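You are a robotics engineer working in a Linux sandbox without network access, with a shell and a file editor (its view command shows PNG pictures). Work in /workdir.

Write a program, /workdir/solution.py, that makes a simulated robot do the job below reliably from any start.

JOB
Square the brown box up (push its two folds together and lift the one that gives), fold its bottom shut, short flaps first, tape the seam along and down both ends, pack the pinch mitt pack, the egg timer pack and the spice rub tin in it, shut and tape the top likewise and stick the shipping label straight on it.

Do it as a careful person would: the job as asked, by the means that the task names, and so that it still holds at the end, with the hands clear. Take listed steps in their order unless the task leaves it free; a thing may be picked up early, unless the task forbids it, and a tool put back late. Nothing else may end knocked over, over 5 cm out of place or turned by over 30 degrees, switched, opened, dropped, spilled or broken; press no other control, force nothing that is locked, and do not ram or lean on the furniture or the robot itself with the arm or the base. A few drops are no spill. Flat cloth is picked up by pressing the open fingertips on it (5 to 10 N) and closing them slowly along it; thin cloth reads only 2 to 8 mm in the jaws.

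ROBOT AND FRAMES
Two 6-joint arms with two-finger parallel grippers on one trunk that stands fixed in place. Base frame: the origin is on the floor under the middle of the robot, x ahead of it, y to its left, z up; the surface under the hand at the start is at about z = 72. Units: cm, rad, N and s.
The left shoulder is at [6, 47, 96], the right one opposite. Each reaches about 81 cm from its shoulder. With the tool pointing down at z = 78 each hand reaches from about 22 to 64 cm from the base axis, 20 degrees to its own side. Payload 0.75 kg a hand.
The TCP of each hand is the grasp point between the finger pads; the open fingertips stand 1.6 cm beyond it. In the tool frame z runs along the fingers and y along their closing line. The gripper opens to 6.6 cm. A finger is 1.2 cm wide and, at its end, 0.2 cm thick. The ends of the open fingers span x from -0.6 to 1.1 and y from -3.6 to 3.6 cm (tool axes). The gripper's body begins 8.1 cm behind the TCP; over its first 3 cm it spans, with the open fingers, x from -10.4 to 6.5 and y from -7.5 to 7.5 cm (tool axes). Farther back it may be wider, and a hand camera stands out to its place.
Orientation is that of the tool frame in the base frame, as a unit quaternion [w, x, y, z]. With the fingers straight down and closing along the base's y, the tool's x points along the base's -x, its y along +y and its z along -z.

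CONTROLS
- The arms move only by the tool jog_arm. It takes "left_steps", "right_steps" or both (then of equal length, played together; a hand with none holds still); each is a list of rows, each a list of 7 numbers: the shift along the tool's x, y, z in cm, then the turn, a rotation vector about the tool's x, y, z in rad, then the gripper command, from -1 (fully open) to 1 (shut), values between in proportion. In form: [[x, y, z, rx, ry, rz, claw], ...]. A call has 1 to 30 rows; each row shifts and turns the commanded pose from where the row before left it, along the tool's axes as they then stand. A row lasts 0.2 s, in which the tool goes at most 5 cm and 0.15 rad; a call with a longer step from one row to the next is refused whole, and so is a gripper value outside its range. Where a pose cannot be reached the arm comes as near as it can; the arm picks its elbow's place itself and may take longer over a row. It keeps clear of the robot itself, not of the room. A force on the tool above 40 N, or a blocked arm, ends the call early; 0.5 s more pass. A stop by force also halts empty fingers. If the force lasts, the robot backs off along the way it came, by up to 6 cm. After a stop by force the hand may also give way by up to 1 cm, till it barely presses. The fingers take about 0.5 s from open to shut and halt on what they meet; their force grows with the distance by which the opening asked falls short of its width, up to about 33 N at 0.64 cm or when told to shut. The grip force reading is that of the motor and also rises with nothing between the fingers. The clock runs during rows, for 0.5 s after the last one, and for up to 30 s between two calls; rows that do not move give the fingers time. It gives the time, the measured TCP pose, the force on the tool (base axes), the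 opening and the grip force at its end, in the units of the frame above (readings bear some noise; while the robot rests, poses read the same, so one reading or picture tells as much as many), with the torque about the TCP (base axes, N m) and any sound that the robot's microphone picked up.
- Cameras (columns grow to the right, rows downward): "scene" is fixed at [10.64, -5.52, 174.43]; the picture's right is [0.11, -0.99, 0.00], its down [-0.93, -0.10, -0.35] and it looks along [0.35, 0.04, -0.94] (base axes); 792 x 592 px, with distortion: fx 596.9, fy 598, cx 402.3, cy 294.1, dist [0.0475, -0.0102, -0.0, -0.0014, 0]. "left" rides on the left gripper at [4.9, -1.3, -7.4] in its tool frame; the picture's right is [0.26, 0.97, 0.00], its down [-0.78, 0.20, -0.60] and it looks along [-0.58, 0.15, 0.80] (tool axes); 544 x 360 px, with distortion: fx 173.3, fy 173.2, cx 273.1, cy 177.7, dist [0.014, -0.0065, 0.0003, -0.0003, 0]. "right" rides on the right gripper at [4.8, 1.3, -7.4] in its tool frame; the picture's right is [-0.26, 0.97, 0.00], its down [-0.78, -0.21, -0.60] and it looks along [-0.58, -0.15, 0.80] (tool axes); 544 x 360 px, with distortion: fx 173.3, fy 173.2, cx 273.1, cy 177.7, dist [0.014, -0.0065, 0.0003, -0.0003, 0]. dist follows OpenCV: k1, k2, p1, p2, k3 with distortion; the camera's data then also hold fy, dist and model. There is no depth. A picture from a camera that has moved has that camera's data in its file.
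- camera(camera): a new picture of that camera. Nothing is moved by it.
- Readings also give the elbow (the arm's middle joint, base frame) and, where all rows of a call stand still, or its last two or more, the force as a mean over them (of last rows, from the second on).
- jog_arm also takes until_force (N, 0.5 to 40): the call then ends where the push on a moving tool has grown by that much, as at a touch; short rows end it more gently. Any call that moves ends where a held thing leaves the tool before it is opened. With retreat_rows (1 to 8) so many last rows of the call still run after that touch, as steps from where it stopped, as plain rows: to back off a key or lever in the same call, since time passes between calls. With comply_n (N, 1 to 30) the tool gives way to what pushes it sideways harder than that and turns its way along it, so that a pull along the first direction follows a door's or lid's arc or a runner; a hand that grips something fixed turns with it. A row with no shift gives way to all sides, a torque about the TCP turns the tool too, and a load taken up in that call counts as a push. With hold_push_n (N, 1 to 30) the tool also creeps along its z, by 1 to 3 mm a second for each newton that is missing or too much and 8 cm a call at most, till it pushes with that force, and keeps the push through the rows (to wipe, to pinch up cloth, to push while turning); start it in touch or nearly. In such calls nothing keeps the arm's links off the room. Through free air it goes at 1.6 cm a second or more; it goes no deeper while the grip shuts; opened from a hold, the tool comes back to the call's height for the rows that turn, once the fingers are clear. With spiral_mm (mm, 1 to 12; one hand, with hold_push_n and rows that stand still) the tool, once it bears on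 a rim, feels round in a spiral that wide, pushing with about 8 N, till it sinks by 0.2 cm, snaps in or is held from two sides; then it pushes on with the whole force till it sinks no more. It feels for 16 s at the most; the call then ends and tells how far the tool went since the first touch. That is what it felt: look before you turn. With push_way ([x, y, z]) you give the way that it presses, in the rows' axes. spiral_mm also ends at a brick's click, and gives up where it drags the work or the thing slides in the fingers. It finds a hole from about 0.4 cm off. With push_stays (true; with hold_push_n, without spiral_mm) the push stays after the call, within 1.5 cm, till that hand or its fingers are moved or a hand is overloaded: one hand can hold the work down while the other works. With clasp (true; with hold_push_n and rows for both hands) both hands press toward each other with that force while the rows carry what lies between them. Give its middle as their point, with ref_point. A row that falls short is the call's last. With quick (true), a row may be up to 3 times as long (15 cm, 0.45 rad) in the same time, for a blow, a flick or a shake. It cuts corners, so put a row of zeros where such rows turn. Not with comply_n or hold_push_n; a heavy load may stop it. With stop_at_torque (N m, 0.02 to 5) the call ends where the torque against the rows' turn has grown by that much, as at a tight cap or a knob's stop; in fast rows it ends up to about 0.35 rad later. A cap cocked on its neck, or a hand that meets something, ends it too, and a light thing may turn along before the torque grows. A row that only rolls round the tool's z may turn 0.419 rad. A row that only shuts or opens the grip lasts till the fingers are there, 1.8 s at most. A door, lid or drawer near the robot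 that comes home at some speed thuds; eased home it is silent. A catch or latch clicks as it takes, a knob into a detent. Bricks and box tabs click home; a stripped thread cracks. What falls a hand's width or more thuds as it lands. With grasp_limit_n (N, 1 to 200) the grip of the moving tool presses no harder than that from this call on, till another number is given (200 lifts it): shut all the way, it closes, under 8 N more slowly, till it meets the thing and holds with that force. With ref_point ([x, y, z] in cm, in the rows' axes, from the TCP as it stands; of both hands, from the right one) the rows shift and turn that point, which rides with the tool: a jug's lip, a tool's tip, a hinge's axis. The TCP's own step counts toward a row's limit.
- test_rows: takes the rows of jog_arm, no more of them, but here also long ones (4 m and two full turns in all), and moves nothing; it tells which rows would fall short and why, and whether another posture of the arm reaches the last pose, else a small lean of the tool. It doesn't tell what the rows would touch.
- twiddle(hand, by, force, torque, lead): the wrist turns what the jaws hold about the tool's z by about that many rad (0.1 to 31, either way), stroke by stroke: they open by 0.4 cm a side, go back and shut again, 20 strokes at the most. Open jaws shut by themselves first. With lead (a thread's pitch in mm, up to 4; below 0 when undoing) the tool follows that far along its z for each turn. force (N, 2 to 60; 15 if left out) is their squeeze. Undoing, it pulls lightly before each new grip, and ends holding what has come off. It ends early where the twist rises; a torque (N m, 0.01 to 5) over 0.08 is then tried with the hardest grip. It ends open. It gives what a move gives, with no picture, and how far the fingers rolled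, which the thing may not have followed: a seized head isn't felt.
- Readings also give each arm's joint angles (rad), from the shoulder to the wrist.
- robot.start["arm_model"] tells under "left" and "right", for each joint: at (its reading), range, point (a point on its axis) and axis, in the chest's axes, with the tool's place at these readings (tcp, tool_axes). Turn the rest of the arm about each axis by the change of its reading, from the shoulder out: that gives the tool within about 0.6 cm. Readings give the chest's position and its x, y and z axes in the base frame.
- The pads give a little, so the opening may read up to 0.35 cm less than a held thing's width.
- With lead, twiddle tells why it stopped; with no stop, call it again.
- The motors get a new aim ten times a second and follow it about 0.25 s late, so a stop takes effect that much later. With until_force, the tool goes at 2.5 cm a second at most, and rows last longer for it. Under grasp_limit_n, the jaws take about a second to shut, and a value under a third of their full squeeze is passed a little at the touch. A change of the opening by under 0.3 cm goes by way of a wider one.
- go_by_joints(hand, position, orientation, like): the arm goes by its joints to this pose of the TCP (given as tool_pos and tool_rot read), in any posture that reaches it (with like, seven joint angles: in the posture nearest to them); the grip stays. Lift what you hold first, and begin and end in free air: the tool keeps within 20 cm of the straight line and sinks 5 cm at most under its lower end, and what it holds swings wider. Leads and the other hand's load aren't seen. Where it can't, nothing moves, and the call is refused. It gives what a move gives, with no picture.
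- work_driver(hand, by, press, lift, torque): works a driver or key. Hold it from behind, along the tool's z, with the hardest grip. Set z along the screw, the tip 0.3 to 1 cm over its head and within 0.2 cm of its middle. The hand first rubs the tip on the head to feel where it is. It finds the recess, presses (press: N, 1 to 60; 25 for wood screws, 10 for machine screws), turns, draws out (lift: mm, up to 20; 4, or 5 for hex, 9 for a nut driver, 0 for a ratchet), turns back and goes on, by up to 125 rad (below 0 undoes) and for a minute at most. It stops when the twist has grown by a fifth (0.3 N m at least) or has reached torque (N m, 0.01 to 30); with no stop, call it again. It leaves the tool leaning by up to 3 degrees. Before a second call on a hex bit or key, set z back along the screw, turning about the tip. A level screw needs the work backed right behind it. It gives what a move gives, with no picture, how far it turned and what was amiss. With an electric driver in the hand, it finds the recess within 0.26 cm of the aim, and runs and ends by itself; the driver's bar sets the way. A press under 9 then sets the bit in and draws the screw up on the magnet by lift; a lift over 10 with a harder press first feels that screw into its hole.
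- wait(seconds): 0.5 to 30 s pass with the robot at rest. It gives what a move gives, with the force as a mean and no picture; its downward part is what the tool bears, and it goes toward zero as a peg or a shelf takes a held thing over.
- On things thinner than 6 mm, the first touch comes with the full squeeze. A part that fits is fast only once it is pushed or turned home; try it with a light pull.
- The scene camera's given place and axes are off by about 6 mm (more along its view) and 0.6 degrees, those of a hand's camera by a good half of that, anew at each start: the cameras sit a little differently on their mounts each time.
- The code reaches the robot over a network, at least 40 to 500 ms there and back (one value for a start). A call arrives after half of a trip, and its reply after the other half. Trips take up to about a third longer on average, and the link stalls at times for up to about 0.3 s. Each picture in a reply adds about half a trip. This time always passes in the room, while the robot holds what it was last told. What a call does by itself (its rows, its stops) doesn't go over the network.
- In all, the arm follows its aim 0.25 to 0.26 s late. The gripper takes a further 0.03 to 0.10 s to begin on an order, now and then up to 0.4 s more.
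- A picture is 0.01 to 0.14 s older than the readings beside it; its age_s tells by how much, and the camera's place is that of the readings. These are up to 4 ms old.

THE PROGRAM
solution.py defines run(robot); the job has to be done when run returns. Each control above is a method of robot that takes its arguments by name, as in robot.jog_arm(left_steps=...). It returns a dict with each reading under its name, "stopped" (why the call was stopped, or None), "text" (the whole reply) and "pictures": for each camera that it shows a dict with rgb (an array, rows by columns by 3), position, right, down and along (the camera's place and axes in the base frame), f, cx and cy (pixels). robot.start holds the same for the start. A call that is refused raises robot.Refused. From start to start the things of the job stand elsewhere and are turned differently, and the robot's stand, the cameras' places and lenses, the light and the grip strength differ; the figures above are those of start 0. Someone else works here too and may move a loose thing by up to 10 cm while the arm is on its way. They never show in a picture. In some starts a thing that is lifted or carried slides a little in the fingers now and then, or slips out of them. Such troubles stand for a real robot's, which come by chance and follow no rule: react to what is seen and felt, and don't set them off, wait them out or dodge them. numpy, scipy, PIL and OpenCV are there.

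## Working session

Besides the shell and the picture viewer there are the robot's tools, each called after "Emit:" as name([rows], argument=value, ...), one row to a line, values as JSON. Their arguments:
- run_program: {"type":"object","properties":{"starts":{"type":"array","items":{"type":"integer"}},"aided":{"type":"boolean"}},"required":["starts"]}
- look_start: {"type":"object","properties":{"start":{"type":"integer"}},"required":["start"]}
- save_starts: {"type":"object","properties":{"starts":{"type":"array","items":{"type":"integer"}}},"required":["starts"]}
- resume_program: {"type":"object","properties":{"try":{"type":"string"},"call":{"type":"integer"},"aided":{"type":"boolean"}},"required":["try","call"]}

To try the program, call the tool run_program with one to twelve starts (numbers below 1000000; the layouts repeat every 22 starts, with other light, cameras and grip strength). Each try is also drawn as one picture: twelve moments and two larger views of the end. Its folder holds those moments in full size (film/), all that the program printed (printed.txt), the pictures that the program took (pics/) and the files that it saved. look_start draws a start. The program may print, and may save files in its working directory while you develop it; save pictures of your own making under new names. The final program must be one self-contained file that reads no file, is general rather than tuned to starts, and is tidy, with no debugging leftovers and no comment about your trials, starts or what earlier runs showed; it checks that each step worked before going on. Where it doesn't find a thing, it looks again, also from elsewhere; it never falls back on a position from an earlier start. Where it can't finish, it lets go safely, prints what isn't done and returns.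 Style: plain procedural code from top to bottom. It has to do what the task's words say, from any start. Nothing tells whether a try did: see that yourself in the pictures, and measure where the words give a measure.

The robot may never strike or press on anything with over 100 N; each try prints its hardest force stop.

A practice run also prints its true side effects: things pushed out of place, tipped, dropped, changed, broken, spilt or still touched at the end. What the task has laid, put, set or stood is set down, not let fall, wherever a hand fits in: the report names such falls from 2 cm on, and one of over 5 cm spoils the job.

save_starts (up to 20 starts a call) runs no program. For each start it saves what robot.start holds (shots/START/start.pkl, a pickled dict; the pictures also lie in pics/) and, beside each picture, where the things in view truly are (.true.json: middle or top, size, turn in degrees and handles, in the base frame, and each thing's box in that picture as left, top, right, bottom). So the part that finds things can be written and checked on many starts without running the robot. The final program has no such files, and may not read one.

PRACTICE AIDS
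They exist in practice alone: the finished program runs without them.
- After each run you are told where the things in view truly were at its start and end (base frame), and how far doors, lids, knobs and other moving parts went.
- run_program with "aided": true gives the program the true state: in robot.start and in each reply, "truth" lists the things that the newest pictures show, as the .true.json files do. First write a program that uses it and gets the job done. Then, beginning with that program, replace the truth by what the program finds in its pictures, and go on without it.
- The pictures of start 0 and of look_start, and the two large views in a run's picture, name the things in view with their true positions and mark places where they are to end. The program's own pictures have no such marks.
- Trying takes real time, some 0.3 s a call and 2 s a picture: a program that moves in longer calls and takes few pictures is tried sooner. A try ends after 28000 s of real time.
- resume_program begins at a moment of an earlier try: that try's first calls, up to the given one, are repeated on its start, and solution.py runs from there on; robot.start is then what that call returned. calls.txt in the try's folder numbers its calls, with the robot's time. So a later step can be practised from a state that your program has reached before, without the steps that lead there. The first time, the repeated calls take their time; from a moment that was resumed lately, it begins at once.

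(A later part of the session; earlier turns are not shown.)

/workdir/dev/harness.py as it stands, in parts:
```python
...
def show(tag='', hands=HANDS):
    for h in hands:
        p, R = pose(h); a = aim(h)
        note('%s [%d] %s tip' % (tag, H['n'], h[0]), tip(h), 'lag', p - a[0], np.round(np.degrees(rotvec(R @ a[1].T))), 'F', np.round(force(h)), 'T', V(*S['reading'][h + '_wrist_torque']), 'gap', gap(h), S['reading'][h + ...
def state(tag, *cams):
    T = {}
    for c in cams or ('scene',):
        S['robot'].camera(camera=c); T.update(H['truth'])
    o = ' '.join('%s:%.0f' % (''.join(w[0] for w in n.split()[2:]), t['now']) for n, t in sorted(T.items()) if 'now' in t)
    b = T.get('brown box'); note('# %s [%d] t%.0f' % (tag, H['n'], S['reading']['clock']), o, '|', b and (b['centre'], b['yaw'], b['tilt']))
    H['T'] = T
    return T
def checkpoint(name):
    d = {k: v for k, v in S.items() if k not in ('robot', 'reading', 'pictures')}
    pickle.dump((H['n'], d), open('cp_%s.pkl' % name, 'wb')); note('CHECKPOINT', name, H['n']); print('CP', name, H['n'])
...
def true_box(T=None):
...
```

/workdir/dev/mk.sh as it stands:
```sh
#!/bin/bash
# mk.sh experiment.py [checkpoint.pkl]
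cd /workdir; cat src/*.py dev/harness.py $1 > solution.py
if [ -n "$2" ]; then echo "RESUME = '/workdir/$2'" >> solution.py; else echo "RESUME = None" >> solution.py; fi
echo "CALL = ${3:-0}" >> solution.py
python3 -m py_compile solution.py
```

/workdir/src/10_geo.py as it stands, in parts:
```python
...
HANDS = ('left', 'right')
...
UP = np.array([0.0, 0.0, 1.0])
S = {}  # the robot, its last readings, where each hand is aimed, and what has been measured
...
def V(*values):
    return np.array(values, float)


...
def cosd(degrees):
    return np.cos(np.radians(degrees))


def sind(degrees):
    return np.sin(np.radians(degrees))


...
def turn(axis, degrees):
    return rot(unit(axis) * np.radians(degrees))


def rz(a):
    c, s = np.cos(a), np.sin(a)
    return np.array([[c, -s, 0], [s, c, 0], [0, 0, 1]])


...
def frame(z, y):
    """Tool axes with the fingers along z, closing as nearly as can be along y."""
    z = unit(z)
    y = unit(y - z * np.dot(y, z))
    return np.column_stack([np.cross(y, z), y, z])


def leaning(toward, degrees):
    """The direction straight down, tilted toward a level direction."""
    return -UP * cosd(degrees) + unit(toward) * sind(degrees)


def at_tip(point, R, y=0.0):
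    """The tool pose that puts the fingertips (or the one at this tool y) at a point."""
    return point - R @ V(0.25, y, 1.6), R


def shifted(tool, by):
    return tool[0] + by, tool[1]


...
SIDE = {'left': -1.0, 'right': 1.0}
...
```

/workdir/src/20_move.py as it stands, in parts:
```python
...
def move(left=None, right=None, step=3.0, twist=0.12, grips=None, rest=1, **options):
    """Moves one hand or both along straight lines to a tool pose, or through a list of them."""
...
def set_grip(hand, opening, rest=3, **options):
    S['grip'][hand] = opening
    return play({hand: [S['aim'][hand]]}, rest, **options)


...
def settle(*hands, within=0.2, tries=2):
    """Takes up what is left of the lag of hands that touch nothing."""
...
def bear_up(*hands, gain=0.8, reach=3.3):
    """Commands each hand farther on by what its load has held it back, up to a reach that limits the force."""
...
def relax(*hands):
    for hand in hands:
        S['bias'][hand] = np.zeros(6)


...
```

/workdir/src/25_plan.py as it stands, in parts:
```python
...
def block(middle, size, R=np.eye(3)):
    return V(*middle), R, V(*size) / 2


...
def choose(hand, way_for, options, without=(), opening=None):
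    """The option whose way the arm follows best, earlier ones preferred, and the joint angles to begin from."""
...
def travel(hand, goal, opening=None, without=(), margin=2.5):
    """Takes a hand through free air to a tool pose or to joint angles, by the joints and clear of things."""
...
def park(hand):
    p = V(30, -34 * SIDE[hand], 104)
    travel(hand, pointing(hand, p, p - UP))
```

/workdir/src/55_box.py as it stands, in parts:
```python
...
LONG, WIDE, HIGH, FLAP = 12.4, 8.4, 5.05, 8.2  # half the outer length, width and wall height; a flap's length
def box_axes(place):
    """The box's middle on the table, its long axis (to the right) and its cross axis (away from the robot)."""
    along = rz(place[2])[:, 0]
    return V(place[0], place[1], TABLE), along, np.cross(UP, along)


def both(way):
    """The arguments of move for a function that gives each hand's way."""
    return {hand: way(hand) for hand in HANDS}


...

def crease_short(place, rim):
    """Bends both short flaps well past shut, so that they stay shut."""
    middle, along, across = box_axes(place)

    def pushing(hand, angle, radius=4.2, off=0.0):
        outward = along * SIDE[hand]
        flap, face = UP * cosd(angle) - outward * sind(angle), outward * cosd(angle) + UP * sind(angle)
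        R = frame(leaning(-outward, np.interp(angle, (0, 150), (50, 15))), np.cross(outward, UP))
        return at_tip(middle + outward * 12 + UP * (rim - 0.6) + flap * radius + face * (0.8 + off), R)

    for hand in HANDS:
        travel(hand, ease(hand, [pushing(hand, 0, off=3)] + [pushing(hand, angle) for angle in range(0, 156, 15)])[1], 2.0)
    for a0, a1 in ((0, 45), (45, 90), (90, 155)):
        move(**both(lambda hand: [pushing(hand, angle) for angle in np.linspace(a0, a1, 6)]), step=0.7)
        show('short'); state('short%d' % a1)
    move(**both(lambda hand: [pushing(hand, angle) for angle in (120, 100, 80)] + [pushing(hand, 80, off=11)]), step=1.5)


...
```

View /workdir/view/v.png

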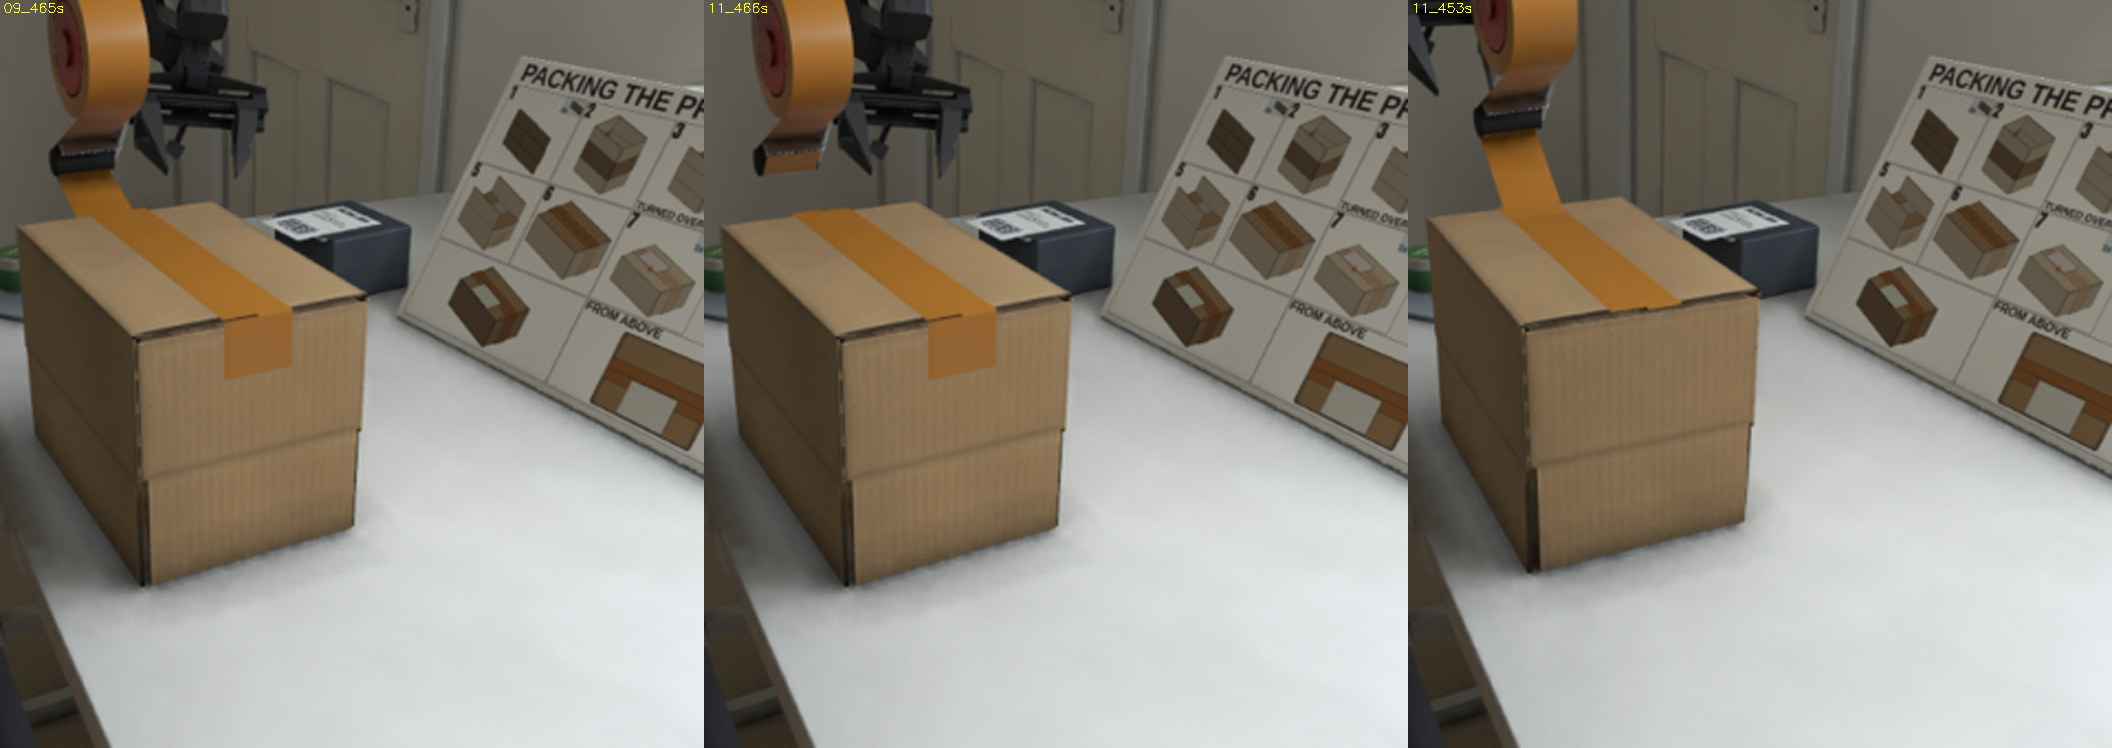

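```bash
cd /workdir
cat dev/lay.py | head -40; python3 dev/lay.py; ls view
```

```text
exec(open('/workdir/dev/load.py').read())
K=4.2; W,Hh=int(130*K),int(62*K)
def px(p): return (int((55-p[1])*K),int((78-p[0])*K))
def rect(im,c,size,yaw,col,th=1):
    R=rz(np.radians(yaw))[:2,:2]; P=[px(np.array(c[:2])+R@V(a*size[0]/2,b*size[1]/2)) for a,b in((1,1),(1,-1),(-1,-1),(-1,1))]
    cv2.polylines(im,[np.array(P)],True,col,th)
ims=[]
for st in range(22):
    T=TT(st); im=np.full((Hh,W,3),255,np.uint8)
    for y in range(-70,51,10): cv2.line(im,px((78,y)),px((16,y)),(200,200,200) if y else (120,120,120))
    for x in range(20,71,10): cv2.line(im,px((x,55)),px((x,-75)),(200,200,200) if x!=40 else (120,120,120))
    for n,t in T.items():
        if n=='brown box':
            ex=rz(np.radians(t['yaw']))[:,0]; rect(im,V(*t['centre'])+8*ex,(40,26.3),t['yaw'],(0,100,180),2)
        elif not n.startswith('brown'):
            rect(im,t['centre'],t['size'],t['yaw'],(0,0,255) if 'gun' in n else (160,0,0),1)
    cv2.putText(im,str(st),(3,18),0,0.7,(0,0,0),2); cv2.rectangle(im,(0,0),(W-1,Hh-1),(0,0,0)); ims.append(im)
    if st==0: print({n:(t['size']) for n,t in T.items() if not n.startswith('brown')})
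ims+= [np.full((Hh,W,3),255,np.uint8)]*2
cv2.imwrite('/workdir/view/v.png',np.vstack([np.hstack(ims[i:i+4]) for i in range(0,24,4)]))
{'pinch mitt pack': [10.5, 5.2, 4.0], 'egg timer pack': [7.5, 5.0, 3.6], 'spice rub tin': [5.6, 5.6, 4.0], 'shipping label': [7.6, 11.4, 0.0], 'prize tray': [17.0, 29.0, 0.8], 'red tape gun': [30.7, 12.5, 5.8]}
a.png
card.png
m0.png
m1.png
m2.png
m3.png
v.png
w.png
```

View /workdir/view/v.png

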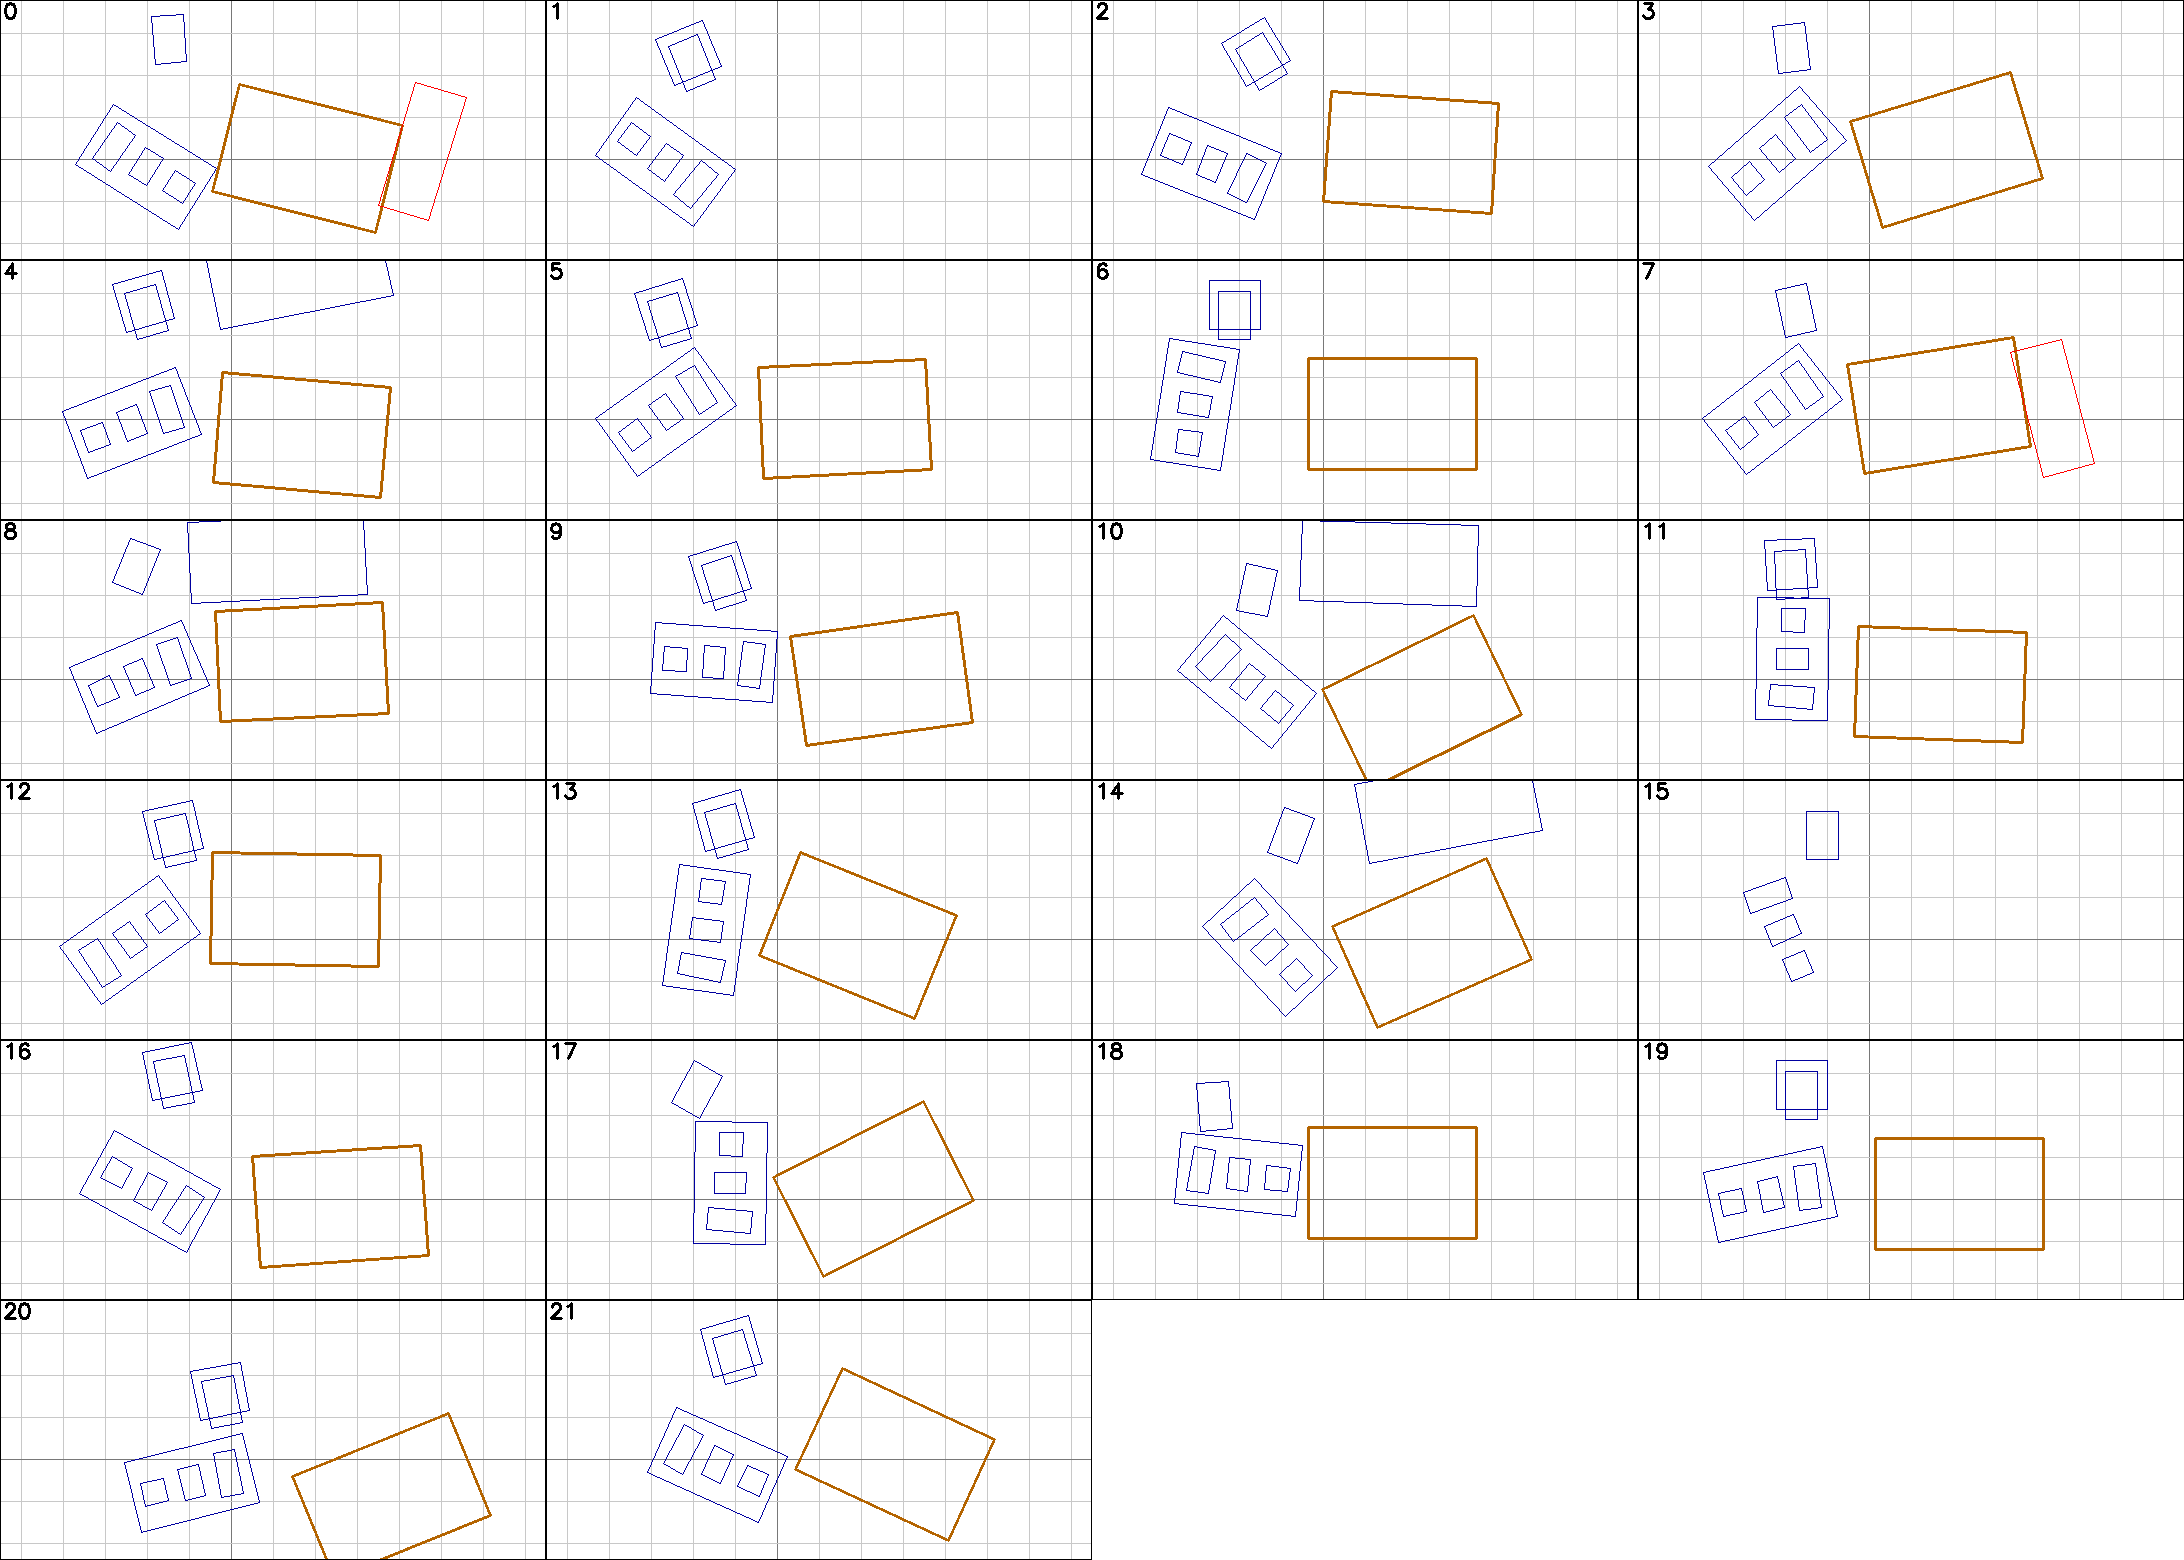

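```bash
cd /workdir; python3 - <<'E'
p='src/55_box.py'; s=open(p).read()
i=s.index('def crease_short')
s=s[:i]+'''def slide_box(stops, rim):
    """Pinches a long flap with the right hand and slides the box from the first of these places through the others."""
    def pinch(at, side, height=0.0):
        middle, _, across = box_axes(at)
        return middle - across * 8.2 + UP * (rim + FLAP - 1.6 + height), frame(-UP, side * across)

    places = [a + (b - a) * k / 8 for a, b in zip(stops, stops[1:]) for k in range(1, 9)]

    def way(side):
        return [pinch(stops[0], side, 5), pinch(stops[0], side)] + [pinch(at, side) for at in places] + [pinch(stops[-1], side, 5)]

    side, q = choose('right', way, (1, -1), ['box'], 5.0)
    travel('right', q, 5.0)
    settle('right')
    move(right=way(side)[1], step=1.2)
    set_grip('right', 0)
    move(right=way(side)[2:-1], step=1.0, twist=0.08)
    set_grip('right', 4.0)
    move(right=way(side)[-1], step=1.5)


def box_blocks(place, rim):
    """Blocks for the box's walls and its two upright long flaps."""
    middle, _, across = box_axes(place)
    return [block(middle + across * side * 8.2 + UP * (rim + FLAP) / 2, (24, 0.4, rim + FLAP), rz(place[2])) for side in (1, -1)]


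def fold(place, rim, short):
    """Folds the short or the long pair of flaps, one with each hand, and holds them till the creases have set.

    The fingertips slide toward the hinges as they push, which presses the box on the table. The short
    flaps are bent well past shut, so that they stay down; the long ones come back to half shut.
    """
    middle, along, across = box_axes(place)
    last, opening = (148, 0.0) if short else (91, 3.0)
    angles = [0, 6, 12, 18, 24, 30, 37, 45, 55, 65, 77] + ([90, 110, 130, last] if short else [last])

    def pushing(hand, style, angle, off=0.0):
        outward = (along if short else -across) * SIDE[hand]
        sideways = np.cross(UP, outward)
        flap, face = UP * cosd(angle) - outward * sind(angle), outward * cosd(angle) + UP * sind(angle)
        radius = np.interp(angle, (0, 12, 45, 90), (7.2, 6.5, 5.2, 4.2) if short else (7.2, 6.5, 5.5, 5.8))
        z = turn(outward, style[0]) @ leaning(-outward, np.interp(angle, (0, last), (28, 15)) if short else 45)
        R = frame(z, np.cross(outward * cosd(style[1]) + sideways * sind(style[1]), z))
        hinge = middle + (outward * 12 + UP * (rim - 0.6) if short else outward * 8 + UP * (rim - 0.2))
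        return at_tip(hinge + flap * radius + face * (0.75 + off), R)

    def way(hand, style):
        return [shifted(pushing(hand, style, 0, 3), UP * 4), pushing(hand, style, 0, 2)] + [pushing(hand, style, a) for a in angles]

    options = [(tilt, roll) for tilt in (0, 6, -6, 11, -11) for roll in (45, -45)] if short else [(0, 180), (0, 0)]
    whole, styles = S['room']['box'], {}
    for hand in HANDS:
        S['room']['box'] = box_blocks(place, rim) if short else []
        styles[hand], q = choose(hand, lambda style: way(hand, style), options, (), opening)
        S['room']['box'] = whole
        travel(hand, q, opening)
    move(**both(lambda hand: way(hand, styles[hand])[1]), step=1.5)
    settle(*HANDS)
    for angle in angles:
        move(**both(lambda hand: pushing(hand, styles[hand], angle)), step=0.6)
        if angle in (24, 45, 65, 90, last): show('fold%d' % angle); state('')
        bear_up(*HANDS, reach=np.interp(angle, (37, 55, 75), (3.3, 1.0, 0)))
    relax(*HANDS)
    S['robot'].wait(seconds=30)
    back = (120, 90, 70) if short else (75, 55, 40)
    move(**both(lambda hand: [pushing(hand, styles[hand], angle) for angle in back] + [pushing(hand, styles[hand], back[-1], 9 if short else 5)]), step=1.5)


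'''
open(p,'w').write(s)
E
cat > dev/e20.py <<'E'
def experiment():
    state('0'); place = true_box(); goal = V(38, -11, np.radians(-3))
    S['room']['box'] = [block((*place[:2], 85.2), (24.8, 16.8, 26.4), rz(place[2]))]
    park('left')
    slide_box([place, V(38, -13, goal[2]), goal], 18.3); state('slid'); place = true_box(); checkpoint('slid')
    S['room']['box'] = [block((*place[:2], 85.2), (24.8, 16.8, 26.4), rz(place[2]))]
    fold(place, 18.3, True); state('short'); place = true_box(); checkpoint('short')
    fold(place, 18.3, False); state('long'); place = true_box(); checkpoint('long')
E
dev/mk.sh dev/e20.py runs/029_start3/cp_stood.pkl
```

```text
(no output)
```

Emit:
resume_program(try="029_start3", call=96, aided=true)

```text
start 3: the program ran to its end; ended at 212 s after 13 calls; force stops 0; side effects: none; picture: runs/042_start3/film.png
truly, at the start (base frame, cm): brown box middle [39.9, -10.8, 72.2], turned -73.0 degrees; pinch mitt pack middle [47.4, 15.0, 74.4], turned 37.0 degrees; brown box inside top [35.6, -12.2, 80.3], turned -73.0 degrees; egg timer pack middle [41.5, 21.8, 74.2], turned 41.0 degrees; spice rub tin middle [35.5, 28.8, 74.4], turned 41.0 degrees; shipping label middle [66.6, 18.4, 79.5], turned -83.0 degrees; brown box left bottom flap middle [30.3, -9.6, 72.8], turned to 0.0 degrees (shut 90.0, open 0.0); prize tray middle [41.5, 21.8, 72.4], turned 41.0 degrees; brown box left wall middle [38.7, -7.0, 72.8], turned to 2.0 degrees (shut 90.0, open 0.0); brown box front bottom flap middle [31.2, -13.6, 72.2], turned to 0.0 degrees (shut 90.0, open 0.0); brown box left top flap middle [47.0, -4.4, 72.8], turned to 0.0 degrees (shut 90.0, open 0.0); brown box front top flap middle [48.6, -8.1, 72.2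], turned to 0.0 degrees (shut 90.0, open 0.0); brown box back bottom flap middle [35.9, -28.8, 73.1], turned to 0.0 degrees (shut 90.0, open 0.0); brown box back wall middle [44.7, -26.1, 73.1], turned to 178.0 degrees (shut 90.0, open 0.0); brown box back top flap middle [53.4, -23.4, 73.1], turned to 0.0 degrees (shut 90.0, open 0.0); brown box right bottom flap middle [37.5, -32.5, 72.5], turned to -0.0 degrees (shut 90.0, open 0.0)
truly, at the end (base frame, cm): brown box middle [37.0, -20.0, 85.1], turned -3.0 degrees; brown box inside top [37.5, -11.8, 89.6], turned -3.0 degrees; spice rub tin middle [35.2, 30.6, 74.4], turned 42.0 degrees; shipping label middle [66.6, 18.4, 79.5], turned -83.0 degrees; brown box front bottom flap middle [37.0, -19.9, 94.3], turned to 0.5 degrees (shut 90.0, open 0.0); brown box left bottom flap middle [27.0, -11.3, 93.9], turned to 0.0 degrees (shut 90.0, open 0.0); brown box right bottom flap middle [51.3, -12.8, 93.9], turned to -0.0 degrees (shut 90.0, open 0.0); brown box back bottom flap middle [41.2, -4.1, 94.3], turned to 0.0 degrees (shut 90.0, open 0.0); brown box left wall middle [27.0, -11.3, 85.1], turned to 78.1 degrees (shut 90.0, open 0.0); brown box right wall middle [51.3, -12.8, 85.1], turned to 78.1 degrees (shut 90.0, open 0.0); brown box back wall middle [41.2, -4.1, 85.1], turned to 101.9 degrees (shut 90.0, open 0.0); brown box front top flap middle [37.0, -20.0, 76.0], turned to -0.7 degrees (shut 90.0, open 0.0); brown box left top flap middle [27.1, -11.3, 76.4], turned to 1.2 degrees (shut 90.0, open 0.0); brown box right top flap middle [51.3, -12.8, 76.4], turned to -0.0 degrees (shut 90.0, open 0.0); brown box back top flap middle [41.2, -4.3, 76.0], turned to 1.7 degrees (shut 90.0, open 0.0);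 red tape gun middle [42.2, -50.3, 74.9], turned -7.0 degrees
truly, parts that move: brown box left bottom flap turns from 90 (shut) to 0 (open) degrees: 0 at the start, 0 to 0 on the way, 0 at the end; brown box left wall turns from 90 (shut) to 0 (open) degrees: 2 at the start, 2 to 86.5 on the way, 78.1 at the end; brown box front bottom flap turns from 90 (shut) to 0 (open) degrees: 0 at the start, 0 to 0.9 on the way, 0.5 at the end; brown box left top flap turns from 90 (shut) to 0 (open) degrees: 0 at the start, 0 to 1.2 on the way, 1.2 at the end; brown box front top flap turns from 90 (shut) to 0 (open) degrees: 0 at the start, -0.7 to 0.2 on the way, -0.7 at the end; brown box back bottom flap turns from 90 (shut) to 0 (open) degrees: 0 at the start, 0 to 0 on the way, 0 at the end; brown box back wall turns from 90 (shut) to 0 (open) degrees: 178 at the start, 93.5 to 178 on the way, 101.9 at the end; brown box back top flap turns from 90 (shut) to 0 (open) degrees: 0 at the start, 0 to 1.7 on the way, 1.7 at the end
CP slid 108
, in run
    experiment()
    ~~~~~~~~~~^^
  File "solution.py", line 1067, in experiment
    fold(place, 18.3, True); state('short'); place = true_box(); checkpoint('short')
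    ~~~~^^^^^^^^^^^^^^^^^^^
  File "solution.py", line 903, in fold
    styles[hand], q = choose(hand, lambda style: way(hand, style), options, (), opening)
                      ~~~~~~^^^^^^^^^^^^^^^^^^^^^^^^^^^^^^^^^^^^^^^^^^^^^^^^^^^^^^^^^^^^
  File "solution.py", line 476, in choose
    raise Trouble('the %s hand has no way to do the next step' % hand)
<run_path>.Trouble: the right hand has no way to do the next step
```

```bash
cd /workdir; dev/L 150 | sed 's/ T \[.*//'
```

```text
runs/042_start3
# 0 [97] t174 bbf:0 btf:1 bw:94 fbf:1 ftf:0 lbf:0 ltf:1 lw:86 rbf:-0 rtf:-0 rw:86 | ([29.2, -12.6, 85.1], -90.0, 90)
   true box [ 37.4  -13.15  85.1 ] -90.5
   choose right (np.float64(0.9991901216192974), 1)
# slid [108] t207 bbf:0 btf:2 bw:102 fbf:0 ftf:-1 lbf:0 ltf:1 lw:78 rbf:-0 rtf:-0 rw:78 | ([37.0, -20.0, 85.1], -3.0, 90)
   true box [ 39.15 -12.05  85.1 ] -3.5
CHECKPOINT slid 108
   choose left (np.float64(0.3464301434074787), (11, 45))
   choose right (0, None)
Traceback (most recent call last):
  File "solution.py", line 1038, in run
    experiment()
    ~~~~~~~~~~^^
  File "solution.py", line 1067, in experiment
    fold(place, 18.3, True); state('short'); place = true_box(); checkpoint('short')
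    ~~~~^^^^^^^^^^^^^^^^^^^
  File "solution.py", line 903, in fold
    styles[hand], q = choose(hand, lambda style: way(hand, style), options, (), opening)
                      ~~~~~~^^^^^^^^^^^^^^^^^^^^^^^^^^^^^^^^^^^^^^^^^^^^^^^^^^^^^^^^^^^^
  File "solution.py", line 476, in choose
    raise Trouble('the %s hand has no way to do the next step' % hand)
<run_path>.Trouble: the right hand has no way to do the next step
```

```bash
cd /workdir; ls src dev; wc -l src/*
```

```text
dev:
L
base0.py
base1.py
cal.pkl
e1.py
e10.py
e11.py
e12.py
e13.py
e14.py
e15.py
e16.py
e17.py
e18.py
e19.py
e2.py
e20.py
e3.py
e4.py
e5.py
e6.py
e7.py
e8.py
e9.py
gunlib.py
harness.py
kin.py
lay.py
load.py
mk.sh
mont.py
plot.py
t10.py
t11.py
t12.py
t13.py
t14.py
t15.py
t16.py
t17.py
t18.py
t2.py
t3.py
t4.py
t5.py
t6.py
t7.py
t8.py
t9.py
t_kin.py
tab.py
vis0.py
x.py

src:
10_geo.py
20_move.py
25_plan.py
30_see.py
40_flat.py
45_survey.py
55_box.py
60_gun.py
  151 src/10_geo.py
  220 src/20_move.py
  141 src/25_plan.py
  158 src/30_see.py
   88 src/40_flat.py
   33 src/45_survey.py
  126 src/55_box.py
   79 src/60_gun.py
  996 total
```

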